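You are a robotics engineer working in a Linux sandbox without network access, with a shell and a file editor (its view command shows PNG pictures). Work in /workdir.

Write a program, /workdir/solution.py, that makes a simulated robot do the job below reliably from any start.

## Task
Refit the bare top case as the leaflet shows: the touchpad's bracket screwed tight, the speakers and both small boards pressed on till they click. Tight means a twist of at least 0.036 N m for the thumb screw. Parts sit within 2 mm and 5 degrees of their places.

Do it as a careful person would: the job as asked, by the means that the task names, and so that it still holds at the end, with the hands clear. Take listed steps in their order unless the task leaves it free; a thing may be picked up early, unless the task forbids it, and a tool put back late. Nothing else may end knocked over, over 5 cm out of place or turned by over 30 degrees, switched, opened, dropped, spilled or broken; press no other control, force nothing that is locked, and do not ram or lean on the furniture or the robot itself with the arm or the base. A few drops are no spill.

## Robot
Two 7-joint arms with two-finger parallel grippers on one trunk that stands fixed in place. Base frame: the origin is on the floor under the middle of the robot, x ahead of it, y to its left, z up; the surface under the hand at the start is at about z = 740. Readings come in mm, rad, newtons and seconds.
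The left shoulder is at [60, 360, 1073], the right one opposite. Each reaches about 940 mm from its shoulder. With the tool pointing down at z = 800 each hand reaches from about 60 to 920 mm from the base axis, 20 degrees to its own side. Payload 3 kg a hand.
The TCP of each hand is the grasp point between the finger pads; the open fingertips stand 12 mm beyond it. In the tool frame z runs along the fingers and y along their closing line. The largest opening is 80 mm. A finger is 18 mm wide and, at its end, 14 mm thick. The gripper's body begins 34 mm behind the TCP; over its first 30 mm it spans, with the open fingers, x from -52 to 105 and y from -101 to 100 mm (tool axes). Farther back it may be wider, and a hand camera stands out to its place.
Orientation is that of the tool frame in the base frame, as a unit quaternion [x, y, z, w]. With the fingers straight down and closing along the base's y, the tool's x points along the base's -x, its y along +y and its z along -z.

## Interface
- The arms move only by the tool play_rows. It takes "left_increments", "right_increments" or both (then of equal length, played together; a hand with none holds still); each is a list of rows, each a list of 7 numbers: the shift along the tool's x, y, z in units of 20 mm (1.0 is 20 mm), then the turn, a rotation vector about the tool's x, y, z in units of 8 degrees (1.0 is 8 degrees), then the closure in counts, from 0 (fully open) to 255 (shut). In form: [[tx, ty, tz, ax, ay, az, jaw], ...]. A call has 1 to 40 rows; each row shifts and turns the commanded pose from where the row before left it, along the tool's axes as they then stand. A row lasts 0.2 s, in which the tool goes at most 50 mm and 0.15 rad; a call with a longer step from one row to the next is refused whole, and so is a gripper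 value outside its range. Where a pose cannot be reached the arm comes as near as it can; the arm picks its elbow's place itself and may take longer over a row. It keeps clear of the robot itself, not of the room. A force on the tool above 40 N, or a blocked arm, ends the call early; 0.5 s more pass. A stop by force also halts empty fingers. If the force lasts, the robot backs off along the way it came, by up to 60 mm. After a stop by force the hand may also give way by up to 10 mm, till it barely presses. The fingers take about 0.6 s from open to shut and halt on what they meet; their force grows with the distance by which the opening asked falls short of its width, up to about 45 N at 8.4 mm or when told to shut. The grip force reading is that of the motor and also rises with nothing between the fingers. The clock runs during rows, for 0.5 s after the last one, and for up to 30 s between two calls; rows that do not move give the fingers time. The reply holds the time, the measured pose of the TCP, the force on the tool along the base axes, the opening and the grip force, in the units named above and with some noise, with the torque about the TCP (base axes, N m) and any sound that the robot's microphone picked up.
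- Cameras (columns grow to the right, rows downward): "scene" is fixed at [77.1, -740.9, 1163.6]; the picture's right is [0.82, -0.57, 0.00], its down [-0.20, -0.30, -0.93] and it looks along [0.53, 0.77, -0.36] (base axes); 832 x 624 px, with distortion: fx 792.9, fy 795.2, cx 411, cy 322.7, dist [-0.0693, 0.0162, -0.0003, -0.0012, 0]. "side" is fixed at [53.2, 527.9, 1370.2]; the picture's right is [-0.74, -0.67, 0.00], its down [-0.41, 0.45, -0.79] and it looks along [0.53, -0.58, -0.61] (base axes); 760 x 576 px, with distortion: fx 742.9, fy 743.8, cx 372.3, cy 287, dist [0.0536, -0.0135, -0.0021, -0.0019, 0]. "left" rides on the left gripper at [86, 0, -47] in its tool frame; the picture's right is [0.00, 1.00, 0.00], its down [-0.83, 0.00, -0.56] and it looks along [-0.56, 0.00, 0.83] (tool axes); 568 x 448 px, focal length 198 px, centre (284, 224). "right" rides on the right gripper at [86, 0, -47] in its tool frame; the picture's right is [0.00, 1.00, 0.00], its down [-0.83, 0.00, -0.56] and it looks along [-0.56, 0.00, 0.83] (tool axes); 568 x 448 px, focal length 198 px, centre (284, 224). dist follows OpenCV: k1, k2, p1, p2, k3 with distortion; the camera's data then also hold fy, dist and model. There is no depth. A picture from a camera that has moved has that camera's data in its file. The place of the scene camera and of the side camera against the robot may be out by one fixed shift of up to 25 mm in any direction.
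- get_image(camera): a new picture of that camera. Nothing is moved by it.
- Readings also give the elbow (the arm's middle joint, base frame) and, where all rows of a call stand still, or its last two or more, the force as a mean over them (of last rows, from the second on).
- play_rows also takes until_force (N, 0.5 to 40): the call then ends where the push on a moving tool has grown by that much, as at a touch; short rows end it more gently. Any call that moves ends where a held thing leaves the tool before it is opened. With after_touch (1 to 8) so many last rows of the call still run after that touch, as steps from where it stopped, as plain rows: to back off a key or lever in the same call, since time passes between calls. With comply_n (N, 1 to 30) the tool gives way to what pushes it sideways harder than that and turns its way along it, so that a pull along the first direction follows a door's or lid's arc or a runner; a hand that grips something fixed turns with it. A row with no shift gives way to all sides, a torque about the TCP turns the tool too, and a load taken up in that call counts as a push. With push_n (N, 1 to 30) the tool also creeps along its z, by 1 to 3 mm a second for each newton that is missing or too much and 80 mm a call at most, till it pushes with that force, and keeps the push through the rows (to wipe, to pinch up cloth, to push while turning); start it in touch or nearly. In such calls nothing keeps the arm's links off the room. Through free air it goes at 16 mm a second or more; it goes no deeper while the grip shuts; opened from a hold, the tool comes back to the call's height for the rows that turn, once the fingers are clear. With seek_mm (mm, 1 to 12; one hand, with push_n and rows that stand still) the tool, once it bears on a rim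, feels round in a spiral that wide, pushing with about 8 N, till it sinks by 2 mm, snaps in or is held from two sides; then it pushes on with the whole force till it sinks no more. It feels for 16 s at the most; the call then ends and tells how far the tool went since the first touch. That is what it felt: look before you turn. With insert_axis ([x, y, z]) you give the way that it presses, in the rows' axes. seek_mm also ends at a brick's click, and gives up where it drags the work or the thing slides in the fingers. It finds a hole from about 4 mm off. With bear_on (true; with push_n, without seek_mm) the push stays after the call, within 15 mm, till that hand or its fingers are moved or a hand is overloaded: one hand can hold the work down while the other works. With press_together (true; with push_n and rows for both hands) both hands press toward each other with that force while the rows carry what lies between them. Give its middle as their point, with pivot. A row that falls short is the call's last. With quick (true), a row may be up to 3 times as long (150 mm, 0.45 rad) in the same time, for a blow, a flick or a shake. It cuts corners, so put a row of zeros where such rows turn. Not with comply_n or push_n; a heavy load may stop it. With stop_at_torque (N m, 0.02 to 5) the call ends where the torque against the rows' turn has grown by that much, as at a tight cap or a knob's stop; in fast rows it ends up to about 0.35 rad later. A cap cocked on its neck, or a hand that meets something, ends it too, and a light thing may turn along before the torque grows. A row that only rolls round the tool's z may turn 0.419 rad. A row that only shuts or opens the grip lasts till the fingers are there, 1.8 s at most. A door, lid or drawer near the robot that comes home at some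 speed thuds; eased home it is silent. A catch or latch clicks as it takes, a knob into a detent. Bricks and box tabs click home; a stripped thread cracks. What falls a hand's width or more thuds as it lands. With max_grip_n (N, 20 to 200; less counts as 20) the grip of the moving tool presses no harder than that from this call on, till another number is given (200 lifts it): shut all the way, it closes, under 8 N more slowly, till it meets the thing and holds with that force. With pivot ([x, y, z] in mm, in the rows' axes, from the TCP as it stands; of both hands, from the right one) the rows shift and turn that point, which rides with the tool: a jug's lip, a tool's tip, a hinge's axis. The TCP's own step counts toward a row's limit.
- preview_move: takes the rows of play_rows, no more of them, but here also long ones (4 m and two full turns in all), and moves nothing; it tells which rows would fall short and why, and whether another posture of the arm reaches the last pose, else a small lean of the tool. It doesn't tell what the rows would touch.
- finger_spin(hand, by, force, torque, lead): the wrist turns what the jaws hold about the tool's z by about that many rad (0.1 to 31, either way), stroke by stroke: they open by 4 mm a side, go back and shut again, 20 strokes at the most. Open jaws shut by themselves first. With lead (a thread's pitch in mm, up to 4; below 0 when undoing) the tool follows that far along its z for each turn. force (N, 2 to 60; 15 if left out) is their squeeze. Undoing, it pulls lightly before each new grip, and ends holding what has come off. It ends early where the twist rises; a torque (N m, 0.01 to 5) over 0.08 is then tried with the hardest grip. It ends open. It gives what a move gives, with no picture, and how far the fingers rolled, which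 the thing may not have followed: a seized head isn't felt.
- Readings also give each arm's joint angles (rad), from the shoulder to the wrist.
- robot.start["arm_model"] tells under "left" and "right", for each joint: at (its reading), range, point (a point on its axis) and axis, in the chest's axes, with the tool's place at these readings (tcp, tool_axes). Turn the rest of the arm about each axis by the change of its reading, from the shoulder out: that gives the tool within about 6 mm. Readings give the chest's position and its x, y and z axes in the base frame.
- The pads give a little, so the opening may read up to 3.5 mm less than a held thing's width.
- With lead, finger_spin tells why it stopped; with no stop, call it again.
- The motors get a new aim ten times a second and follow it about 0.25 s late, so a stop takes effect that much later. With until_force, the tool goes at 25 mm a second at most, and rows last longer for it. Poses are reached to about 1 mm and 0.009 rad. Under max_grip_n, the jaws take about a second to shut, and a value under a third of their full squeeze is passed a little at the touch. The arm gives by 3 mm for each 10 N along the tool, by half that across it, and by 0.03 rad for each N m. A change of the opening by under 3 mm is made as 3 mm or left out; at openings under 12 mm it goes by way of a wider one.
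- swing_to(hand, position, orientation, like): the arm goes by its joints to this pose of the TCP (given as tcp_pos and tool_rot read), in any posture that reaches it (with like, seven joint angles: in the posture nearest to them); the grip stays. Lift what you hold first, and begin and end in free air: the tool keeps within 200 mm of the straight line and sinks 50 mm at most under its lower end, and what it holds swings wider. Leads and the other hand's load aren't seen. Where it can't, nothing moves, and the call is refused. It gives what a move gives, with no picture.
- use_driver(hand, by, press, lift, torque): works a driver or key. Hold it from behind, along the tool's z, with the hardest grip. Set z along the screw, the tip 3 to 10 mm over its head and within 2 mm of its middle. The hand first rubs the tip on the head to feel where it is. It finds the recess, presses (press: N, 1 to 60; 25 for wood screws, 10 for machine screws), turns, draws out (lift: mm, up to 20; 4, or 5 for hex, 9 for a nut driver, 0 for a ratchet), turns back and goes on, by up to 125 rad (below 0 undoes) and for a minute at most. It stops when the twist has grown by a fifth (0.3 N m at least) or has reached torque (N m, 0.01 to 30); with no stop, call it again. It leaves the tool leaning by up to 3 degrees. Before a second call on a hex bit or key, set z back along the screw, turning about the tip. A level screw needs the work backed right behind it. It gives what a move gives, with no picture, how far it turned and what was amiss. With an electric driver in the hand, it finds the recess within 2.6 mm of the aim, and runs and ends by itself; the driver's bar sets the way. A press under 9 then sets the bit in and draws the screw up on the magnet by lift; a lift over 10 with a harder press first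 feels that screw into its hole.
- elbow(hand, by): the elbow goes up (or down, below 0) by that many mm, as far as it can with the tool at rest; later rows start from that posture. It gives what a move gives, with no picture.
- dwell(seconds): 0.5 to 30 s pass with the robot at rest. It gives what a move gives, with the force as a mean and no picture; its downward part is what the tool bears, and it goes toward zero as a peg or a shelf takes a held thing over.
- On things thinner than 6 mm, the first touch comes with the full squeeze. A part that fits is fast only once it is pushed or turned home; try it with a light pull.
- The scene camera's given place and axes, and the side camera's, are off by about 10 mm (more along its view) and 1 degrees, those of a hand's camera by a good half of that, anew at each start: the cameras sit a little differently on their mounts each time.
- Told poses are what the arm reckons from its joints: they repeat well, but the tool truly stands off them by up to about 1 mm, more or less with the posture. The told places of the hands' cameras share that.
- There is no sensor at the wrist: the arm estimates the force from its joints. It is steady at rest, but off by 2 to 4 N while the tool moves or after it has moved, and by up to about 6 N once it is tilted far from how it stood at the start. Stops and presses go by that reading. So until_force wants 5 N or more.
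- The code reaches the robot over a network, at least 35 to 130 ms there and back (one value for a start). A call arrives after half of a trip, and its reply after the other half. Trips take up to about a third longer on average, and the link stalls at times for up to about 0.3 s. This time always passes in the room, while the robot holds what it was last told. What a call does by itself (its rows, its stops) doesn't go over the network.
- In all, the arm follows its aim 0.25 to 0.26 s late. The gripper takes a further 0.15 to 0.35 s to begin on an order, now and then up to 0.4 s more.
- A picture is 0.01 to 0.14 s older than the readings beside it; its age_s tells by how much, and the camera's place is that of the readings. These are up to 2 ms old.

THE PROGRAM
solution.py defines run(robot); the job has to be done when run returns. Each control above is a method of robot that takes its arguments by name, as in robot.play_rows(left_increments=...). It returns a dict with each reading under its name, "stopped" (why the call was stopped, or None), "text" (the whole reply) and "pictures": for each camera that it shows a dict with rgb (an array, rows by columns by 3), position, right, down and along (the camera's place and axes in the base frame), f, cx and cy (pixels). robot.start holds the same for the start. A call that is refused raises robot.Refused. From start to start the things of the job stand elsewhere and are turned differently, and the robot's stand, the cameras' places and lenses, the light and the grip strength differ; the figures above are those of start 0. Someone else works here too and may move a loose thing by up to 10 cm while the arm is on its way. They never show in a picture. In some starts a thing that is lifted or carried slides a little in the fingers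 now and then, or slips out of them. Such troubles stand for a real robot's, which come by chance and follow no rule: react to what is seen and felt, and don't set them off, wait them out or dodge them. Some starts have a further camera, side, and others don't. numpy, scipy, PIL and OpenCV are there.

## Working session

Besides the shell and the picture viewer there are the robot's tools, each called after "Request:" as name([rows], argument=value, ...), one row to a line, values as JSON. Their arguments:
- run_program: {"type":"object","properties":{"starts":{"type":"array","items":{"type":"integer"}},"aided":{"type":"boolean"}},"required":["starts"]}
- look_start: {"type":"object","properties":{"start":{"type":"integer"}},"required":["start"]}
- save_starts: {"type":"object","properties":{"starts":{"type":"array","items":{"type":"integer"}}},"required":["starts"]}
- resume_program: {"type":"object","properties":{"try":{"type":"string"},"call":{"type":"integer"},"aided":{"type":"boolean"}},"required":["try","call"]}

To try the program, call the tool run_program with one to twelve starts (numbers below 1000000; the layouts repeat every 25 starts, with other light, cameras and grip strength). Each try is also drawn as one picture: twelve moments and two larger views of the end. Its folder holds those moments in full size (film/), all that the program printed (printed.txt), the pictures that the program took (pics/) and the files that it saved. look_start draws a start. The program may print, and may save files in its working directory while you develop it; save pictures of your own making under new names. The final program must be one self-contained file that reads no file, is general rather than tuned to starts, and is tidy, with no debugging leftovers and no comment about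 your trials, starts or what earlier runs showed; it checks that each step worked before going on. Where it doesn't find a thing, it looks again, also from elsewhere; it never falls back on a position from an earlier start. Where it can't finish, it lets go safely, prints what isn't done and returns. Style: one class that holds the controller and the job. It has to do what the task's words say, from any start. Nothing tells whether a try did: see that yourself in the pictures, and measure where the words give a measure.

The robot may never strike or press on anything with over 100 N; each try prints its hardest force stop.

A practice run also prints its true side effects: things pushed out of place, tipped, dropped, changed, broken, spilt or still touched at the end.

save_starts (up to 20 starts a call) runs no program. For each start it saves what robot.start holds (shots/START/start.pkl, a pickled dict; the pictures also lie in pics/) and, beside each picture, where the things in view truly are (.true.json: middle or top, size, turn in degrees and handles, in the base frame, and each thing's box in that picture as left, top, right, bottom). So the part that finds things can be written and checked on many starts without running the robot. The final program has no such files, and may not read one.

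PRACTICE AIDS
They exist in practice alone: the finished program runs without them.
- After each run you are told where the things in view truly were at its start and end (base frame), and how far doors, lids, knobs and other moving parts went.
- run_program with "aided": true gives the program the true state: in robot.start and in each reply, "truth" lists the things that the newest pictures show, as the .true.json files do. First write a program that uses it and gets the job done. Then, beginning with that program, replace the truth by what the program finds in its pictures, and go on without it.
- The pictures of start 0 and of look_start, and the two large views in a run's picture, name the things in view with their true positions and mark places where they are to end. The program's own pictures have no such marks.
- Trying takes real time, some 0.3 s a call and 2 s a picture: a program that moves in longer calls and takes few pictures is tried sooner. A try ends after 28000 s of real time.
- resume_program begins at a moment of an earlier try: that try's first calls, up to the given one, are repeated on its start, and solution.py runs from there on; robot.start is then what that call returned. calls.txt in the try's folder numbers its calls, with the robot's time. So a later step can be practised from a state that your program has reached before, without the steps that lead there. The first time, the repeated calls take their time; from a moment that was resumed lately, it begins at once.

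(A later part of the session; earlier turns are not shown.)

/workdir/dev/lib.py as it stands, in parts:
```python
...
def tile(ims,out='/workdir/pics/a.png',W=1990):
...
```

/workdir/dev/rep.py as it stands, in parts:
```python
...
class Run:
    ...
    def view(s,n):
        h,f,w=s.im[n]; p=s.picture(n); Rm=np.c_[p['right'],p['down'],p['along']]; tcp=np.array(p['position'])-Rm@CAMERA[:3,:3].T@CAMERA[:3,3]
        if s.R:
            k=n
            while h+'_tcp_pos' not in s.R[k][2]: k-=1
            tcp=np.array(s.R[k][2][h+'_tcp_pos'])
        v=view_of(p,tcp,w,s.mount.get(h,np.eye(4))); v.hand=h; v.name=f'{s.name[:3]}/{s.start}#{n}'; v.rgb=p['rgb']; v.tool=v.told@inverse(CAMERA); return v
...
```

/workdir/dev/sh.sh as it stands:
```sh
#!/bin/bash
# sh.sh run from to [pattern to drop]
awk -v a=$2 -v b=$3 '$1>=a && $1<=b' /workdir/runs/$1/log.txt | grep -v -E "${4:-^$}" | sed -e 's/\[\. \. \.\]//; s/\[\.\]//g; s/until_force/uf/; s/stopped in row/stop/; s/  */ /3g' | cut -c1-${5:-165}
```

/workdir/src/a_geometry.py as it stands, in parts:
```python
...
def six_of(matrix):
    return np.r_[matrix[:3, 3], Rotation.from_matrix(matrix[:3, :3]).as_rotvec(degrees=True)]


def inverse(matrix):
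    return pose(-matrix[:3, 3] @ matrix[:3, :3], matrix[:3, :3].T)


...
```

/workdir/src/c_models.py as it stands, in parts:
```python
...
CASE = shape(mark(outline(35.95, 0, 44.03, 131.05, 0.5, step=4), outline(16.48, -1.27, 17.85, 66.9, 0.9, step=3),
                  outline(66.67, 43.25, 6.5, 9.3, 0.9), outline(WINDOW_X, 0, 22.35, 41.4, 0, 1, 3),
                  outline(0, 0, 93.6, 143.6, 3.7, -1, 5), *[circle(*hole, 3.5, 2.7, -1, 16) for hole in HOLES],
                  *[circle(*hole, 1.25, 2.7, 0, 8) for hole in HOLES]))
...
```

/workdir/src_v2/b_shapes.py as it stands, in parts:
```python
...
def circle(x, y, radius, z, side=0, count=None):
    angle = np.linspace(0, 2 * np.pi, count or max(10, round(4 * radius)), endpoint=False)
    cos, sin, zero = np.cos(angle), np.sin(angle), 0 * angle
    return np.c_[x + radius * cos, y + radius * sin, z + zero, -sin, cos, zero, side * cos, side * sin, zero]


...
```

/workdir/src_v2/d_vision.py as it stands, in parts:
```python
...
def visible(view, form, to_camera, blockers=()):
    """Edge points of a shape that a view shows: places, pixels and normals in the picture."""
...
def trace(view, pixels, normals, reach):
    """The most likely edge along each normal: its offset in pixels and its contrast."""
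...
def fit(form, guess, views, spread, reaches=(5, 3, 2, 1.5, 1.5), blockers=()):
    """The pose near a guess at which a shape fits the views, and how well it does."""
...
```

Request:
run_program(starts=[127,128,130,131,132,134,136,138,139,142,146,172])

```text
start 127: the program ran to its end; ended at 976 s after 483 calls; force stops 0; side effects: none; picture: runs/018_start127/film.png
truly, at the start (base frame, mm): touchpad middle [799.0, -2.0, 762.0], turned -92.0 degrees; steel bracket middle [680.0, 270.0, 760.0], turned -93.0 degrees; keyboard support bar middle [620.0, -255.0, 760.0], turned -88.0 degrees; thumb screw middle [530.0, 3.0, 754.0], turned 130.0 degrees; thumb screw middle [584.0, -101.0, 754.0], turned 145.0 degrees; thumb screw middle [686.0, -160.0, 754.0], turned 48.0 degrees; thumb screw middle [781.0, -341.0, 754.0], turned 78.0 degrees; speaker middle [590.0, 220.0, 761.0], turned -82.0 degrees; speaker middle [590.0, 320.0, 761.0], turned -96.0 degrees; power button board middle [715.0, -195.0, 760.0], turned -90.0 degrees; port board middle [715.0, -285.0, 760.0], turned -90.0 degrees; data lead middle [727.0, -550.0, 743.0]; blue job board middle [690.0, 20.0, 766.0], turned -90.0 degrees; bare top case middle [725.0, 20.0, 754.0], turned -90.0 degrees; data plug middle [861.0, -521.0, 745.0], turned -90.0 degrees; power lead middle [727.0, -674.0, 743.0]
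truly, at the end (base frame, mm): touchpad middle [675.0, 20.0, 756.0], turned -90.0 degrees; steel bracket middle [675.0, 20.0, 759.0], turned -90.0 degrees; keyboard support bar middle [771.0, 20.0, 757.0], turned -90.0 degrees; thumb screw middle [693.0, 74.0, 758.0], turned 166.0 degrees; thumb screw middle [657.0, 74.0, 758.0], turned -161.0 degrees; thumb screw middle [693.0, -35.0, 758.0], turned -80.0 degrees; thumb screw middle [657.0, -35.0, 758.0], turned 5.0 degrees; speaker middle [656.0, -85.0, 757.0], turned -90.0 degrees; speaker middle [656.0, 125.0, 757.0], turned -90.0 degrees; power button board middle [694.0, 125.0, 758.0], turned -90.0 degrees; port board middle [694.0, -85.0, 758.0], turned -90.0 degrees; data lead middle [727.0, -550.0, 743.0]
The top case is refitted.
t 975.5 clicks 4 cpu 80

start 128: the program ran to its end; ended at 1120 s after 586 calls; force stops 0; side effects: none; picture: runs/018_start128/film.png
truly, at the start (base frame, mm): touchpad middle [700.0, 194.0, 760.0], turned 36.0 degrees; steel bracket middle [580.0, 270.0, 760.0], turned -93.0 degrees; keyboard support bar middle [520.0, -255.0, 760.0], turned -88.0 degrees; thumb screw middle [746.0, -308.0, 754.0], turned -145.0 degrees; thumb screw middle [714.0, -331.0, 754.0], turned -128.0 degrees; thumb screw middle [457.0, -92.0, 754.0], turned 86.0 degrees; thumb screw middle [653.0, -326.0, 754.0], turned -4.0 degrees; speaker middle [490.0, 220.0, 761.0], turned -82.0 degrees; speaker middle [490.0, 320.0, 761.0], turned -96.0 degrees; power button board middle [615.0, -195.0, 761.0], turned -90.0 degrees; port board middle [615.0, -285.0, 760.0], turned -90.0 degrees; bare top case middle [625.0, 20.0, 754.0], turned -90.0 degrees; blue job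 board middle [590.0, 20.0, 766.0], turned -90.0 degrees; top case leaflet middle [932.0, 115.0, 873.0], turned -91.0 degrees; test drive middle [715.0, 510.0, 794.0], turned -90.0 degrees; data lead middle [627.0, -550.0, 743.0]
truly, at the end (base frame, mm): touchpad middle [511.0, 112.0, 760.0], turned -109.0 degrees; steel bracket middle [511.0, 111.0, 763.0], turned -109.0 degrees; keyboard support bar middle [522.0, -239.0, 760.0], turned -88.0 degrees; thumb screw middle [510.0, 54.0, 760.0], turned 122.0 degrees; thumb screw middle [476.0, 66.0, 760.0], turned 138.0 degrees; thumb screw middle [546.0, 157.0, 763.0], turned 133.0 degrees; thumb screw middle [512.0, 169.0, 763.0], turned -98.0 degrees; speaker middle [476.0, -6.0, 760.0], turned -91.0 degrees; speaker middle [528.0, 217.0, 763.0], turned -109.0 degrees; power button board middle [617.0, -180.0, 761.0], turned -91.0 degrees; port board middle [616.0, -270.0, 760.0], turned -90.0 degrees; data lead middle [627.0, -550.0, 743.0]; test drive middle [715.0, 510.0, 794.0], turned -90.0 degrees; power lead middle [627.0, -675.0, 743.0]; graphics card middle [733.0, 565.0, 775.0], turned 0.0 degrees; bare top case middle [558.0, 95.0, 758.0], turned -109.0 degrees
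right speaker: it does not sit in its place
right speaker: the case is not where it was
right speaker: it has slipped out of the fingers
right speaker: the case is not where it was
right speaker: the right arm has not arrived
right speaker: the case is not where it was
right speaker: the case is not where it was
right speaker: the case is not where it was
right speaker: the case is not where it was
right speaker: the case is not where it was
right speaker: the case is not where it was
right speaker: the case is not where it was
Not done: right speaker, power button board, port board, support bar
t 1119.5 clicks 2 cpu 82

start 130: the program ran to its end; ended at 1038 s after 525 calls; force stops 0; side effects: none; picture: runs/018_start130/film.png
truly, at the start (base frame, mm): touchpad middle [734.0, 275.0, 758.0], turned -83.0 degrees; steel bracket middle [630.0, 220.0, 760.0], turned -93.0 degrees; keyboard support bar middle [570.0, -305.0, 760.0], turned -88.0 degrees; thumb screw middle [660.0, 22.0, 758.0], turned 22.0 degrees; thumb screw middle [528.0, -43.0, 754.0], turned -158.0 degrees; thumb screw middle [517.0, -90.0, 754.0], turned -162.0 degrees; thumb screw middle [651.0, -43.0, 758.0], turned -104.0 degrees; speaker middle [540.0, 170.0, 761.0], turned -82.0 degrees; speaker middle [540.0, 270.0, 761.0], turned -96.0 degrees; power button board middle [665.0, -245.0, 760.0], turned -90.0 degrees; port board middle [665.0, -335.0, 760.0], turned -90.0 degrees; blue job board middle [640.0, -30.0, 766.0], turned -90.0 degrees; bare top case middle [675.0, -30.0, 754.0], turned -90.0 degrees; test drive middle [765.0, 460.0, 794.0], turned -90.0 degrees
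truly, at the end (base frame, mm): touchpad middle [625.0, -30.0, 756.0], turned -90.0 degrees; steel bracket middle [625.0, -31.0, 759.0], turned -90.0 degrees; keyboard support bar middle [722.0, -30.0, 757.0], turned -90.0 degrees; thumb screw middle [607.0, 24.0, 758.0], turned 98.0 degrees; thumb screw middle [643.0, 24.0, 758.0], turned -104.0 degrees; thumb screw middle [643.0, -85.0, 758.0], turned -101.0 degrees; thumb screw middle [607.0, -85.0, 758.0], turned -44.0 degrees; speaker middle [606.0, -135.0, 757.0], turned -90.0 degrees; speaker middle [606.0, 75.0, 757.0], turned -90.0 degrees; power button board middle [644.0, 75.0, 758.0], turned -90.0 degrees; port board middle [644.0, -135.0, 758.0], turned -90.0 degrees; data lead middle [677.0, -600.0, 743.0]; test drive middle [765.0, 460.0, 794.0], turned -90.0 degrees; graphics card middle [783.0, 515.0, 775.0], turned 0.0 degrees
The top case is refitted.
t 1037.7 clicks 4 cpu 82

start 131: the program ran to its end; ended at 960 s after 479 calls; force stops 0; side effects: none; picture: runs/018_start131/film.png
truly, at the start (base frame, mm): touchpad middle [747.0, 311.0, 762.0], turned -168.0 degrees; steel bracket middle [630.0, 320.0, 760.0], turned -93.0 degrees; keyboard support bar middle [570.0, -205.0, 760.0], turned -88.0 degrees; thumb screw middle [605.0, -38.0, 758.0], turned 68.0 degrees; thumb screw middle [450.0, -89.0, 746.0], turned -114.0 degrees; thumb screw middle [778.0, -297.0, 754.0], turned -37.0 degrees; thumb screw middle [702.0, -218.0, 754.0], turned -80.0 degrees; speaker middle [540.0, 270.0, 761.0], turned -82.0 degrees; speaker middle [540.0, 370.0, 761.0], turned -96.0 degrees; power button board middle [665.0, -145.0, 760.0], turned -90.0 degrees; port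 board middle [665.0, -235.0, 760.0], turned -90.0 degrees; blue job board middle [640.0, 70.0, 766.0], turned -90.0 degrees; bare top case middle [675.0, 70.0, 754.0], turned -90.0 degrees; data lead middle [677.0, -500.0, 743.0]; test drive middle [765.0, 560.0, 794.0], turned -90.0 degrees
truly, at the end (base frame, mm): touchpad middle [624.0, 70.0, 756.0], turned -90.0 degrees; steel bracket middle [625.0, 70.0, 759.0], turned -90.0 degrees; keyboard support bar middle [721.0, 70.0, 757.0], turned -90.0 degrees; thumb screw middle [643.0, 125.0, 758.0], turned 108.0 degrees; thumb screw middle [607.0, 125.0, 758.0], turned 44.0 degrees; thumb screw middle [607.0, 16.0, 758.0], turned -111.0 degrees; thumb screw middle [643.0, 16.0, 758.0], turned -136.0 degrees; speaker middle [606.0, -35.0, 757.0], turned -90.0 degrees; speaker middle [606.0, 175.0, 757.0], turned -90.0 degrees; power button board middle [644.0, 175.0, 758.0], turned -90.0 degrees; port board middle [644.0, -35.0, 758.0], turned -90.0 degrees; data lead middle [677.0, -500.0, 743.0]; power lead middle [677.0, -625.0, 743.0]; test drive middle [765.0, 560.0, 794.0], turned -90.0 degrees
The top case is refitted.
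t 959.5 clicks 4 cpu 76

start 132: the program ran to its end; ended at 1179 s after 619 calls; force stops 0; side effects: none; picture: runs/018_start132/film.png
truly, at the start (base frame, mm): touchpad middle [700.0, 338.0, 762.0], turned -52.0 degrees; steel bracket middle [580.0, 370.0, 760.0], turned -93.0 degrees; keyboard support bar middle [520.0, -155.0, 760.0], turned -88.0 degrees; thumb screw middle [469.0, 11.0, 754.0], turned -62.0 degrees; thumb screw middle [422.0, -148.0, 754.0], turned 21.0 degrees; thumb screw middle [555.0, 5.0, 758.0], turned -40.0 degrees; thumb screw middle [738.0, -173.0, 754.0], turned 30.0 degrees; speaker middle [490.0, 320.0, 761.0], turned -82.0 degrees; speaker middle [490.0, 420.0, 761.0], turned -96.0 degrees; power button board middle [615.0, -95.0, 760.0], turned -90.0 degrees; port board middle [615.0, -185.0, 760.0], turned -90.0 degrees; blue job board middle [590.0, 120.0, 766.0], turned -90.0 degrees; bare top case middle [625.0, 120.0, 754.0], turned -90.0 degrees; data lead middle [627.0, -450.0, 743.0]; data plug middle [761.0, -421.0, 745.0], turned -90.0 degrees; data plug middle [761.0, -479.0, 745.0], turned -90.0 degrees
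truly, at the end (base frame, mm): touchpad middle [574.0, 120.0, 756.0], turned -90.0 degrees; steel bracket middle [574.0, 121.0, 759.0], turned -90.0 degrees; keyboard support bar middle [671.0, 120.0, 757.0], turned -90.0 degrees; thumb screw middle [557.0, 175.0, 758.0], turned 2.0 degrees; thumb screw middle [593.0, 66.0, 758.0], turned -49.0 degrees; thumb screw middle [593.0, 175.0, 758.0], turned 7.0 degrees; thumb screw middle [557.0, 66.0, 758.0], turned -53.0 degrees; speaker middle [556.0, 15.0, 757.0], turned -90.0 degrees; speaker middle [556.0, 225.0, 757.0], turned -90.0 degrees; power button board middle [594.0, 225.0, 758.0], turned -90.0 degrees; port board middle [594.0, 15.0, 758.0], turned -90.0 degrees; data lead middle [627.0, -450.0, 743.0]; power lead middle [626.0, -575.0, 743.0]; test drive middle [715.0, 610.0, 794.0], turned -90.0 degrees; data plug middle [761.0, -421.0, 745.0], turned -90.0 degrees; blue job board middle [590.0, 120.0, 766.0], turned -90.0 degrees
bracket: it has slipped out of the fingers
thumb screw 3: it has slipped out of the fingers
port board: it has slipped out of the fingers
The top case is refitted.
t 1179.4 clicks 4 cpu 153

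start 134: the program ran to its end; ended at 1068 s after 526 calls; force stops 0; side effects: none; picture: runs/018_start134/film.png
truly, at the start (base frame, mm): touchpad middle [729.0, 229.0, 761.0], turned -143.0 degrees; steel bracket middle [630.0, 320.0, 760.0], turned -93.0 degrees; keyboard support bar middle [570.0, -205.0, 760.0], turned -88.0 degrees; thumb screw middle [636.0, -1.0, 758.0], turned -10.0 degrees; thumb screw middle [538.0, -278.0, 754.0], turned -97.0 degrees; thumb screw middle [795.0, -249.0, 754.0], turned -44.0 degrees; thumb screw middle [819.0, -214.0, 746.0], turned -109.0 degrees; speaker middle [540.0, 270.0, 761.0], turned -82.0 degrees; speaker middle [540.0, 370.0, 761.0], turned -96.0 degrees; power button board middle [665.0, -145.0, 760.0], turned -90.0 degrees; port board middle [665.0, -235.0, 760.0], turned -90.0 degrees; blue job board middle [640.0, 70.0, 766.0], turned -90.0 degrees; bare top case middle [675.0, 70.0, 754.0], turned -90.0 degrees; data lead middle [677.0, -500.0, 743.0]
truly, at the end (base frame, mm): touchpad middle [625.0, 69.0, 756.0], turned -90.0 degrees; steel bracket middle [624.0, 69.0, 759.0], turned -90.0 degrees; keyboard support bar middle [720.0, 69.0, 757.0], turned -90.0 degrees; thumb screw middle [643.0, 124.0, 758.0], turned 14.0 degrees; speaker middle [605.0, -35.0, 757.0], turned -90.0 degrees; speaker middle [606.0, 175.0, 757.0], turned -90.0 degrees; power button board middle [644.0, 175.0, 758.0], turned -90.0 degrees; port board middle [643.0, -35.0, 758.0], turned -90.0 degrees; data lead middle [677.0, -500.0, 743.0]; power lead middle [676.0, -625.0, 743.0]; test drive middle [765.0, 560.0, 794.0], turned -90.0 degrees
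The top case is refitted.
t 1068.1 clicks 4 cpu 82

start 136: the program ran to its end; ended at 3553 s after 1622 calls; force stops 0; side effects: none; picture: runs/018_start136/film.png
truly, at the start (base frame, mm): touchpad middle [799.0, -62.0, 757.0], turned 100.0 degrees; steel bracket middle [630.0, 170.0, 760.0], turned -93.0 degrees; keyboard support bar middle [570.0, -355.0, 760.0], turned -88.0 degrees; thumb screw middle [780.0, -328.0, 754.0], turned -144.0 degrees; thumb screw middle [627.0, -265.0, 754.0], turned -13.0 degrees; thumb screw middle [678.0, -194.0, 759.0], turned -110.0 degrees; thumb screw middle [646.0, -479.0, 746.0], turned -20.0 degrees; speaker middle [540.0, 120.0, 761.0], turned -82.0 degrees; speaker middle [540.0, 220.0, 761.0], turned -96.0 degrees; power button board middle [665.0, -295.0, 761.0], turned -90.0 degrees; port board middle [665.0, -385.0, 760.0], turned -90.0 degrees; blue job board middle [640.0, -80.0, 766.0], turned -90.0 degrees; bare top case middle [675.0, -80.0, 754.0], turned -90.0 degrees; data lead middle [677.0, -650.0, 743.0]; data plug middle [811.0, -621.0, 745.0], turned -90.0 degrees
truly, at the end (base frame, mm): touchpad middle [624.0, -80.0, 756.0], turned -90.0 degrees; steel bracket middle [625.0, -81.0, 759.0], turned -90.0 degrees; keyboard support bar middle [570.0, -355.0, 760.0], turned -88.0 degrees; thumb screw middle [607.0, -26.0, 758.0], turned -170.0 degrees; thumb screw middle [643.0, -26.0, 758.0], turned -107.0 degrees; thumb screw middle [677.0, -195.0, 759.0], turned -111.0 degrees; thumb screw middle [643.0, -135.0, 758.0], turned -137.0 degrees; speaker middle [540.0, 120.0, 761.0], turned -82.0 degrees; speaker middle [540.0, 220.0, 761.0], turned -96.0 degrees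; power button board middle [665.0, -295.0, 761.0], turned -90.0 degrees; port board middle [665.0, -385.0, 760.0], turned -90.0 degrees; test drive middle [765.0, 410.0, 794.0], turned -90.0 degrees; data lead middle [677.0, -650.0, 743.0]; graphics card middle [783.0, 465.0, 775.0], turned 0.0 degrees
thumb screw 4: no screw is in sight
thumb screw 4: no screw is in sight
thumb screw 4: it is not where it was seen
thumb screw 4: no screw is in sight
thumb screw 4: no screw is in sight
thumb screw 4: no screw is in sight
thumb screw 4: no screw is in sight
thumb screw 4: no screw is in sight
thumb screw 4: it is not where it was seen
thumb screw 4: the left arm has not arrived
thumb screw 4: the left arm has not arrived
thumb screw 4: the left arm has not arrived
Not done: thumb screw 4, left speaker, right speaker, power button board, port board, support bar
t 3552.8 clicks 0 cpu 792

start 138: the program ran to its end; ended at 948 s after 479 calls; force stops 0; side effects: none; picture: runs/018_start138/film.png
truly, at the start (base frame, mm): touchpad middle [740.0, 189.0, 755.0], turned -64.0 degrees; steel bracket middle [580.0, 220.0, 760.0], turned -93.0 degrees; keyboard support bar middle [520.0, -305.0, 760.0], turned -88.0 degrees; thumb screw middle [473.0, -127.0, 754.0], turned 141.0 degrees; thumb screw middle [651.0, -416.0, 754.0], turned -167.0 degrees; thumb screw middle [480.0, -95.0, 754.0], turned -169.0 degrees; thumb screw middle [460.0, -344.0, 754.0], turned -25.0 degrees; speaker middle [490.0, 170.0, 761.0], turned -82.0 degrees; speaker middle [490.0, 270.0, 761.0], turned -96.0 degrees; power button board middle [615.0, -245.0, 760.0], turned -90.0 degrees; port board middle [615.0, -335.0, 760.0], turned -90.0 degrees; blue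 job board middle [590.0, -30.0, 766.0], turned -90.0 degrees; bare top case middle [625.0, -30.0, 754.0], turned -90.0 degrees; data lead middle [627.0, -600.0, 743.0]; data plug middle [761.0, -571.0, 745.0], turned -90.0 degrees; data plug middle [761.0, -629.0, 745.0], turned -90.0 degrees
truly, at the end (base frame, mm): touchpad middle [575.0, -30.0, 756.0], turned -90.0 degrees; steel bracket middle [575.0, -31.0, 759.0], turned -90.0 degrees; keyboard support bar middle [671.0, -30.0, 757.0], turned -90.0 degrees; thumb screw middle [557.0, 24.0, 758.0], turned -162.0 degrees; thumb screw middle [557.0, -85.0, 758.0], turned 113.0 degrees; thumb screw middle [593.0, 24.0, 758.0], turned -110.0 degrees; thumb screw middle [593.0, -85.0, 758.0], turned -99.0 degrees; speaker middle [556.0, -135.0, 757.0], turned -90.0 degrees; speaker middle [556.0, 75.0, 757.0], turned -90.0 degrees; power button board middle [594.0, 75.0, 758.0], turned -90.0 degrees; port board middle [594.0, -135.0, 758.0], turned -90.0 degrees; test drive middle [715.0, 460.0, 794.0], turned -90.0 degrees; data lead middle [627.0, -600.0, 743.0]; graphics card middle [733.0, 515.0, 775.0], turned 0.0 degrees; memory module middle [735.0, 567.0, 760.0], turned -90.0 degrees; memory module middle [735.0, 610.0, 760.0], turned -90.0 degrees
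The top case is refitted.
t 947.6 clicks 4 cpu 80

start 139: the program ran to its end; ended at 745 s after 434 calls; force stops 0; side effects: none; picture: runs/018_start139/film.png
truly, at the start (base frame, mm): touchpad middle [746.0, 400.0, 759.0], turned -31.0 degrees; steel bracket middle [630.0, 370.0, 760.0], turned -93.0 degrees; keyboard support bar middle [570.0, -155.0, 760.0], turned -88.0 degrees; thumb screw middle [664.0, -1.0, 758.0], turned -83.0 degrees; thumb screw middle [617.0, -220.0, 754.0], turned 9.0 degrees; thumb screw middle [668.0, 51.0, 759.0], turned -63.0 degrees; thumb screw middle [824.0, -100.0, 746.0], turned 53.0 degrees; speaker middle [540.0, 320.0, 761.0], turned -82.0 degrees; speaker middle [540.0, 420.0, 761.0], turned -96.0 degrees; power button board middle [665.0, -95.0, 760.0], turned -90.0 degrees; port board middle [665.0, -185.0, 760.0], turned -90.0 degrees; blue job board middle [640.0, 120.0, 766.0], turned -90.0 degrees; bare top case middle [675.0, 120.0, 754.0], turned -90.0 degrees; data lead middle [677.0, -450.0, 743.0]
truly, at the end (base frame, mm): touchpad middle [626.0, 120.0, 756.0], turned -90.0 degrees; steel bracket middle [625.0, 120.0, 759.0], turned -90.0 degrees; keyboard support bar middle [570.0, -155.0, 760.0], turned -88.0 degrees; thumb screw middle [643.0, 175.0, 758.0], turned -161.0 degrees; thumb screw middle [617.0, -220.0, 754.0], turned 9.0 degrees; thumb screw middle [500.0, -1.0, 754.0], turned -74.0 degrees; thumb screw middle [824.0, -100.0, 746.0], turned 53.0 degrees; speaker middle [540.0, 320.0, 761.0], turned -82.0 degrees; speaker middle [540.0, 420.0, 761.0], turned -96.0 degrees; power button board middle [665.0, -95.0, 761.0], turned -90.0 degrees; port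 board middle [665.0, -185.0, 760.0], turned -90.0 degrees; data lead middle [677.0, -450.0, 743.0]; power lead middle [676.0, -575.0, 743.0]; test drive middle [765.0, 610.0, 794.0], turned -90.0 degrees
thumb screw 1: the fingers have met something
thumb screw 1: the fingers have missed it
thumb screw 1: the fingers have missed it
thumb screw 1: the fingers have missed it
thumb screw 1: the fingers have missed it
thumb screw 1: the fingers have missed it
thumb screw 1: it does not go into its hole
thumb screw 1: the left arm has not arrived
Not done: thumb screw 1, thumb screw 2, thumb screw 3, thumb screw 4, left speaker, right speaker, power button board, port board, support bar
t 745.0 clicks 0 cpu 87

start 142: the program ran to its end; ended at 1024 s after 527 calls; force stops 0; side effects: none; picture: runs/018_start142/film.png
truly, at the start (base frame, mm): touchpad middle [744.0, 142.0, 759.0], turned -4.0 degrees; steel bracket middle [580.0, 370.0, 760.0], turned -93.0 degrees; keyboard support bar middle [520.0, -155.0, 760.0], turned -88.0 degrees; thumb screw middle [657.0, -277.0, 746.0], turned 75.0 degrees; thumb screw middle [744.0, -264.0, 754.0], turned 63.0 degrees; thumb screw middle [565.0, 7.0, 758.0], turned 98.0 degrees; thumb screw middle [474.0, -183.0, 754.0], turned 20.0 degrees; speaker middle [490.0, 320.0, 761.0], turned -82.0 degrees; speaker middle [490.0, 420.0, 761.0], turned -96.0 degrees; power button board middle [615.0, -95.0, 760.0], turned -90.0 degrees; port board middle [615.0, -185.0, 760.0], turned -90.0 degrees; bare top case middle [625.0, 120.0, 754.0], turned -90.0 degrees; blue job board middle [590.0, 120.0, 766.0], turned -90.0 degrees; top case leaflet middle [938.0, 141.0, 873.0], turned -82.0 degrees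; data lead middle [627.0, -450.0, 743.0]; data plug middle [761.0, -421.0, 745.0], turned -90.0 degrees
truly, at the end (base frame, mm): touchpad middle [575.0, 119.0, 756.0], turned -90.0 degrees; steel bracket middle [575.0, 120.0, 759.0], turned -90.0 degrees; keyboard support bar middle [671.0, 119.0, 757.0], turned -90.0 degrees; thumb screw middle [593.0, 65.0, 758.0], turned -53.0 degrees; thumb screw middle [557.0, 65.0, 758.0], turned -17.0 degrees; thumb screw middle [593.0, 174.0, 758.0], turned 156.0 degrees; thumb screw middle [557.0, 174.0, 758.0], turned 100.0 degrees; speaker middle [556.0, 15.0, 757.0], turned -90.0 degrees; speaker middle [556.0, 225.0, 757.0], turned -90.0 degrees; power button board middle [594.0, 225.0, 758.0], turned -90.0 degrees; port board middle [594.0, 15.0, 758.0], turned -90.0 degrees; data lead middle [627.0, -450.0, 743.0]; power lead middle [626.0, -575.0, 743.0]; test drive middle [715.0, 610.0, 794.0], turned -90.0 degrees; blue job board middle [590.0, 120.0, 766.0], turned -90.0 degrees; data plug middle [761.0, -421.0, 745.0], turned -90.0 degrees
thumb screw 4: it does not go into its hole
The top case is refitted.
t 1023.8 clicks 4 cpu 80

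start 146: the program ran to its end; ended at 1055 s after 534 calls; force stops 0; side effects: none; picture: runs/018_start146/film.png
truly, at the start (base frame, mm): touchpad middle [691.0, -23.0, 762.0], turned -138.0 degrees; steel bracket middle [580.0, 220.0, 760.0], turned -93.0 degrees; keyboard support bar middle [520.0, -305.0, 760.0], turned -88.0 degrees; thumb screw middle [393.0, -185.0, 746.0], turned -147.0 degrees; thumb screw middle [425.0, -324.0, 754.0], turned 33.0 degrees; thumb screw middle [682.0, -228.0, 754.0], turned 107.0 degrees; thumb screw middle [635.0, -380.0, 754.0], turned 123.0 degrees; speaker middle [490.0, 170.0, 761.0], turned -82.0 degrees; speaker middle [490.0, 270.0, 761.0], turned -96.0 degrees; power button board middle [615.0, -245.0, 760.0], turned -90.0 degrees; port board middle [615.0, -335.0, 760.0], turned -90.0 degrees; blue job board middle [590.0, -30.0, 766.0], turned -90.0 degrees; bare top case middle [625.0, -30.0, 754.0], turned -90.0 degrees; top case leaflet middle [899.0, 97.0, 873.0], turned -93.0 degrees; data lead middle [627.0, -600.0, 743.0]
truly, at the end (base frame, mm): touchpad middle [574.0, -30.0, 756.0], turned -90.0 degrees; steel bracket middle [575.0, -30.0, 759.0], turned -90.0 degrees; keyboard support bar middle [671.0, -30.0, 757.0], turned -90.0 degrees; thumb screw middle [557.0, 25.0, 758.0], turned -141.0 degrees; thumb screw middle [593.0, -85.0, 758.0], turned -41.0 degrees; thumb screw middle [593.0, 24.0, 758.0], turned 71.0 degrees; thumb screw middle [557.0, -84.0, 758.0], turned 2.0 degrees; speaker middle [555.0, -135.0, 757.0], turned -90.0 degrees; speaker middle [556.0, 75.0, 757.0], turned -90.0 degrees; power button board middle [594.0, 75.0, 758.0], turned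 -90.0 degrees; port board middle [593.0, -135.0, 758.0], turned -90.0 degrees; test drive middle [715.0, 460.0, 794.0], turned -90.0 degrees; data lead middle [627.0, -600.0, 743.0]; graphics card middle [733.0, 515.0, 775.0], turned 0.0 degrees; memory module middle [735.0, 567.0, 760.0], turned -90.0 degrees; memory module middle [735.0, 610.0, 760.0], turned -90.0 degrees
thumb screw 3: the left arm has not arrived
thumb screw 3: the left arm has not arrived
The top case is refitted.
t 1055.2 clicks 4 cpu 84

start 172: the program ran to its end; ended at 1091 s after 545 calls; force stops 0; side effects: none; picture: runs/018_start172/film.png
truly, at the start (base frame, mm): touchpad middle [826.0, 38.0, 762.0], turned -140.0 degrees; steel bracket middle [680.0, 270.0, 760.0], turned -93.0 degrees; keyboard support bar middle [620.0, -255.0, 760.0], turned -88.0 degrees; thumb screw middle [581.0, -128.0, 754.0], turned 66.0 degrees; thumb screw middle [579.0, -15.0, 754.0], turned 19.0 degrees; thumb screw middle [548.0, -323.0, 754.0], turned -73.0 degrees; thumb screw middle [692.0, -147.0, 754.0], turned 44.0 degrees; speaker middle [590.0, 220.0, 761.0], turned -82.0 degrees; speaker middle [590.0, 320.0, 761.0], turned -96.0 degrees; power button board middle [715.0, -195.0, 761.0], turned -90.0 degrees; port board middle [715.0, -285.0, 760.0], turned -90.0 degrees; blue job board middle [690.0, 20.0, 766.0], turned -90.0 degrees; bare top case middle [725.0, 20.0, 754.0], turned -90.0 degrees; data lead middle [727.0, -550.0, 743.0]
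truly, at the end (base frame, mm): touchpad middle [675.0, 21.0, 756.0], turned -90.0 degrees; steel bracket middle [675.0, 21.0, 759.0], turned -90.0 degrees; keyboard support bar middle [772.0, 21.0, 757.0], turned -90.0 degrees; thumb screw middle [657.0, 75.0, 758.0], turned 129.0 degrees; thumb screw middle [693.0, 75.0, 758.0], turned 68.0 degrees; thumb screw middle [657.0, -34.0, 758.0], turned -149.0 degrees; thumb screw middle [693.0, -34.0, 758.0], turned -21.0 degrees; speaker middle [656.0, -84.0, 757.0], turned -90.0 degrees; speaker middle [656.0, 126.0, 757.0], turned -90.0 degrees; power button board middle [694.0, 126.0, 758.0], turned -90.0 degrees; port board middle [694.0, -84.0, 758.0], turned -90.0 degrees; data lead middle [727.0, -550.0, 743.0]
port board: it has slipped out of the fingers
The top case is refitted.
t 1091.0 clicks 4 cpu 84
```

```bash
cd /workdir; t=$(grep "persist right speaker" runs/018_start128/log.txt | awk '{print $1}'); dev/sh.sh 018_start128 $t $(echo "$t+75" | bc) 'image|settle|recognise [s-]|make_room' 150 | head -90
```

```text
bash: bc: command not found
awk: cmd. line:1: [s-]|make_room
awk: cmd. line:1: ^ syntax error
```

```bash
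cd /workdir; t=$(grep "persist right speaker" runs/018_start128/log.txt | awk '{print int($1)}'); dev/sh.sh 018_start128 $t $((t+62)) 'image|settle|recognise|make_room|refit_' 150 | tail -n +6 | head -80
```

```text
 810.5  install speaker <-69.0 -105.0 0.2 y0.0 t0.0>
 810.5   plan speaker<-135.1 200.2 4.1 y8.0 t0.1> [20] [[<-69.0 -105.0 0.2 y0.0 t0.0> 0]] -> plan(right c3.2 w16.5 <-69.0 -105.0 0.2 y0.0 t0.0>) 
 810.5   examine speaker<-135.1 200.2 4.1 y8.0 t0.1> right
 810.5    #367 l 11 <-225.6 409.7 227.7 y-20.0 t0.3> w 79.2 F [0.3, -1.1, -0.1] 
 813.5    #368 r 18 <-94.4 217.0 46.8 y20.0 t0.2> w 80.0 F [0.0, 0.5, -0.5] 
 817.7    #370 r 18 <-169.2 229.7 43.6 y140.1 t0.3> w 80.0 F [-0.5, -1.2, -0.3] 
 822.0     fit_part speaker <-135.1 200.2 4.1 y8.0 t0.1> [. .] [10] -> [<-134.8 200.7 4.6 y8.2 t0.1> 0.77] 
 822.0   plan speaker<-134.8 200.7 4.6 y8.2 t0.1> [20] [[<-69.0 -105.0 0.2 y0.0 t0.0> 0]] -> plan(right c2.2 w16.5 <-69.0 -105.0 0.2 y0.0 t0.0>) 
 822.0   pick speaker<-134.8 200.7 4.6 y8.2 t0.1> plan(right c2.2 w16.5 <-69.0 -105.0 0.2 y0.0 t0.0>)
 822.0    #372 r 8 <-134.5 200.6 45.5 y98.2 t0.4> w 26.0 F [-0.8, 0.3, -0.1] 
 824.4    confirm speaker<-134.8 200.7 4.6 y8.2 t0.1> .
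 824.4     fit speaker <-134.8 200.7 4.6 y8.2 t0.1> [6] [4] [10] -> [<-134.8 200.6 4.6 y8.1 t0.2> 0.79] 
 824.4     fit speaker <-134.8 200.6 4.6 y8.1 t0.2> [6] [1.50 1.50] [10] -> [<-135.0 200.5 4.5 y8.2 t0.2> 0.87] 
 824.4    come_down right <-134.9 200.6 21.3 y98.1 t0.2>
 824.4      #374 r 3 <-134.5 201.2 30.4 y98.2 t0.3> w 26.0 F [-2.9, 0.9, 0.0] 
 825.7      #375 r 1 <-135.5 200.7 31.1 y98.2 t0.3> w 26.0 F [-3.4, -0.6, -0.9] 
 826.4      #376 r 1 <-135.3 200.8 31.3 y98.2 t0.4> w 26.0 F [-2.6, 0.0, -0.7] 
 827.2     #377 r 5 <-134.8 200.9 21.4 y98.2 t0.4> w 26.0 F [-1.5, 1.3, -0.1] uf=6 
 828.8    #378 r 3 <-134.7 200.8 21.4 y98.2 t0.4> w 16.0 F [-1.1, 1.2, -0.2] max_grip_n=200 
 830.4    lift right
 830.4     #379 r 4 <-134.7 200.5 33.2 y98.2 t0.4> w 16.0 F [-1.8, -0.2, -0.8] uf=15 
 831.8     #380 r 2 <-135.0 200.6 46.1 y98.2 t0.4> w 16.0 F [-1.9, 0.4, -1.2] 
 832.8   press_home <-69.0 -105.0 0.2 y0.0 t0.0>
 832.8    line_up <-69.0 -105.0 0.2 y0.0 t0.0>
 832.8     #381 r 13 <-68.7 -104.9 40.3 y90.2 t0.4> w 16.0 F [-2.0, 0.0, -1.8] 
 836.0      fit speaker <-68.8 -105.1 23.4 y0.2 t0.1> [0.1 0.3 0.8 0.2 0.2 0.2] [4] -> [<-68.8 -105.1 23.4 y0.2 t0.1> 0.83] 
 836.0      fit speaker <-68.8 -105.1 23.4 y0.2 t0.1> [0.1 3.01 3.01 5. 0.2 0.2 ] [7] -> [<-68.8 -105.6 23.7 y0.2 t0.4> 0.83] 
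 836.0      fit CASE <624.4 19.6 751.5 y-0.1 t0.1> -> [<0.4 1.8 0.1 y0.1 t0.0> 0.59] 
 836.0      fit CASE <2.0 2.0 -0.0 y-1.0 t0.1> -> [<2.0 2.1 -0.0 y-0.7 t0.1> 0.65] 
 836.0      fit CASE <2.0 -8.0 0.0 y-1.0 t0.1> -> [<1.8 -9.0 -0.0 y-0.7 t0.1> 0.53] 
 836.0     #383 r 3 <-69.1 -104.4 28.4 y89.2 t0.4> w 16.0 F [-1.2, 1.2, 0.4] 
 837.3      fit speaker <-69.1 -104.5 11.5 y-0.0 t0.2> [0.1 0.3 0.8 0.2 0.2 0.2] [4] -> [<-69.1 -104.5 11.5 y-0.0 t0.2> 0.87] 
 837.3      fit speaker <-69.1 -104.5 11.5 y-0.0 t0.2> [0.1 3.01 3.01 5. 0.2 0.2 ] [7] -> [<-69.1 -104.5 11.5 y-0.0 t0.2> 0.87] 
 837.3      fit CASE <626.4 21.7 751.4 y-0.8 t0.0> -> [<0.2 -0.2 -0.1 y-0.1 t0.0> 0.52] 
 837.3      fit CASE <0.0 0.0 0.0 y0.0 t0.0> -> [<0.2 -0.2 -0.1 y-0.1 t0.0> 0.52] 
 837.3      fit CASE <0.1 -10.0 0.0 y0.0 t0.0> -> [<0.0 -10.8 -0.3 y0.1 t0.0> 0.41] 
 837.3      #385 r 1 <-69.0 -104.3 28.6 y89.1 t0.4> w 16.0 F [-0.7, 1.0, 0.4] 
 838.3      #386 r 1 <-68.8 -104.6 27.4 y89.1 t0.4> w 16.0 F [-1.1, 1.1, -0.5] 
 839.0    #387 r 7 <-68.2 -104.6 25.5 y89.1 t0.4> w 16.0 F [-2.1, 0.0, 0.0] uf=6 stop 3 (right hand): FORCE
 840.3    height_over <-69.0 -105.0 0.2 y0.0 t0.0> -> 8.44 
 840.3    push right 10
 840.3     #388 r 8 <-67.9 -104.4 25.4 y89.1 t0.3> w 16.0 F [-4.2, -1.4, 9.9] push_n=10 
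 842.5    height_over <-69.0 -105.0 0.2 y0.0 t0.0> -> 8.34 
 842.5    push right 10
 842.5     #389 r 8 <-68.9 -107.0 19.0 y89.8 t0.2> w 16.0 F [-2.9, -1.0, 1.3] push_n=10 seek_mm=2.5 stop 8 (right hand): it sank and bears again, or i
 846.6    height_over <-69.0 -105.0 0.2 y0.0 t0.0> -> 1.94 
 846.6    #390 r 15 <-68.7 -106.9 19.0 y89.8 t0.2> w 16.0 F [-2.4, -0.5, 2.5] uf=16 stop 7 (right hand): FORCE
 848.6    #391 r 15 <-68.7 -107.0 17.5 y89.8 t0.4> w 16.0 F [-2.9, 0.5, 1.7] uf=26 heard: snap | stop 12 (right hand): FORCE
 851.6   release 
 851.6    #392 r 3 <-68.7 -107.0 17.5 y89.8 t0.4> w 18.8 F [-1.8, 1.1, 0.7] 
 852.8    #393 r 3 <-68.7 -107.0 17.5 y89.8 t0.4> w 24.8 F [-1.8, 1.0, 0.7] 
 854.6    #394 r 4 <-68.8 -107.1 42.4 y89.8 t0.4> w 24.8 F [-1.6, 0.2, 0.9] 
 855.9   examine speaker<-68.6 -107.2 0.6 y0.7 t0.2> right
 855.9    #395 r 3 <-61.2 -62.3 40.8 y80.0 t0.1> w 80.0 F [-1.7, -0.4, -1.4] 
 857.7    #397 r 18 <-33.1 -135.5 40.5 y-39.6 t0.3> w 80.0 F [-1.9, -0.1, 0.4] 
 862.0     fit_part speaker <-68.6 -107.2 0.6 y0.7 t0.2> [. .] [10] -> [<-68.8 -107.6 1.6 y1.0 t0.0> 0.86] 
 862.0   sits speaker<-68.8 -107.6 1.6 y1.0 t0.0> <-69.0 -105.0 0.2 y0.0 t0.0> -> False 
 862.0  install !! RuntimeError('it does not sit in its place')
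 862.0  install speaker <-69.0 -105.0 0.2 y0.0 t0.0>
 862.0   plan speaker<-68.8 -107.6 1.6 y1.0 t0.0> [20] [[<-69.0 -105.0 0.2 y0.0 t0.0> 0]] -> plan(right c3.0 w16.5 <-69.0 -105.0 0.2 y0.0 t0.0>) 
 862.0   examine speaker<-68.8 -107.6 1.6 y1.0 t0.0> right
 862.0    #399 r 2 <-33.2 -135.4 41.6 y-39.6 t0.4> w 80.0 F [-0.7, -0.4, 1.2] 
 863.3    #401 r 18 <-61.6 -63.7 42.2 y80.2 t0.3> w 80.0 F [-2.0, 0.1, -1.9] 
 867.6     fit_part speaker <-68.8 -107.6 1.6 y1.0 t0.0> [. .] [10] -> [<-68.9 -107.6 1.6 y1.0 t0.0> 0.85] 
 867.6   plan speaker<-68.9 -107.6 1.6 y1.0 t0.0> [20] [[<-69.0 -105.0 0.2 y0.0 t0.0> 0]] -> plan(right c3.0 w16.5 <-69.0 -105.0 0.2 y0.0 t0.0>) 
 867.6   pick speaker<-68.9 -107.6 1.6 y1.0 t0.0> plan(right c3.0 w16.5 <-69.0 -105.0 0.2 y0.0 t0.0>)
 867.6    #403 r 3 <-68.2 -107.7 43.0 y90.1 t0.2> w 24.0 F [-1.3, -0.2, -0.5] 
 869.0    confirm speaker<-68.9 -107.6 1.6 y1.0 t0.0> .
 869.0     fit speaker <-68.9 -107.6 1.6 y1.0 t0.0> [6] [4] [10] -> [<-68.8 -107.6 1.4 y1.0 t0.2> 0.84] 
 869.0     fit speaker <-68.8 -107.6 1.4 y1.0 t0.2> [6] [1.50 1.50] [10] -> [<-68.8 -107.7 1.3 y1.1 t0.2> 0.86] 
 869.0    come_down right <-68.8 -107.6 18.1 y91.0 t0.2>
 869.0      #405 r 3 <-68.9 -107.6 27.9 y90.1 t0.2> w 24.0 F [-2.5, -0.2, -1.3] 
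 870.3     #406 r 5 <-68.3 -107.1 18.2 y90.2 t0.2> w 24.0 F [-3.0, 0.4, -1.0] uf=6 
 871.9    #407 r 3 <-68.4 -107.2 18.0 y90.2 t0.3> w 16.0 F [-2.9, -0.1, -0.4] max_grip_n=200 
```

```bash
cd /workdir/dev; cat > t29.py <<'E'
from rep import *
R=Run('018_start128'); ims=[]
for n in (382,384):
    v=R.view(n); C=R.case[v.hand]; 
    im=cv2.resize(v.rgb[...,::-1],None,fx=1.7,fy=1.7,interpolation=cv2.INTER_CUBIC)
    P,u,nn=visible(v,CASE,inverse(v.camera)@C); off,con=trace(v,u,nn,1.5)
    for q,o,c in zip(u,off,con): cv2.circle(im,tuple(((q+.5)*1.7).astype(int).tolist()),2,(0,255,0) if abs(o)<.8 and c>5 else (0,0,255),-1)
    ims.append(im[::-1,::-1].copy()); print(len(u),[ (six_of(inverse(C)@f),s) for f,s in [fit(CASE,C,[v],(1.5,1.5,.6,.02,.02,.3),rr) for rr in ((4,3,2,1.5,1.5),(2,1.5,1.5))]])
tile(ims)
E
python t29.py; cd ..; grep -h "fit CASE" runs/018*/log.txt | awk '$1>100' | sed -e 's/.*-> \[<//; s/[]>yt]//g' | awk '{b=int($6*20)/20; n[b]++; d=sqrt($1^2+$2^2); if(d<5){s[b]+=d; if(d>m[b])m[b]=d}} END{for(b in n) print b,n[b],s[b]/n[b],m[b]}' | sort -n
```

```text
265 [(array([ 0.05, -0.13,  0.07, -0.  , -0.  ,  0.06]), np.float64(0.5608343147677819)), (array([ 0.04, -0.04,  0.07, -0.  , -0.  ,  0.07]), np.float64(0.5755171140901096))]
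208 [(array([ 0.01, -0.21,  0.04, -0.  ,  0.  ,  0.08]), np.float64(0.5061145099779728)), (array([ 0.01, -0.21,  0.04, -0.  ,  0.  ,  0.08]), np.float64(0.5038540124831616))]
0 6 0.86889 1.67631
0.05 5 0.572713 1.43178
0.1 10 0 
0.15 2 0 
0.2 3 0.266667 0.8
0.25 3 0 
0.3 4 0 
0.35 4 0 
0.4 2 1.38924 2.77849
0.45 10 0.0584162 0.360555
0.5 4 0.532733 1.56525
0.55 2 0.921954 1.84391
0.6 11 0.565729 1.17047
0.65 10 0.925247 2.9
0.7 8 0.413822 0.707107
0.75 17 0.333318 0.67082
0.8 42 0.440728 2.50799
0.85 97 0.352893 1.06301
0.9 98 0.375774 1.38924
0.95 16 0.38413 1
```

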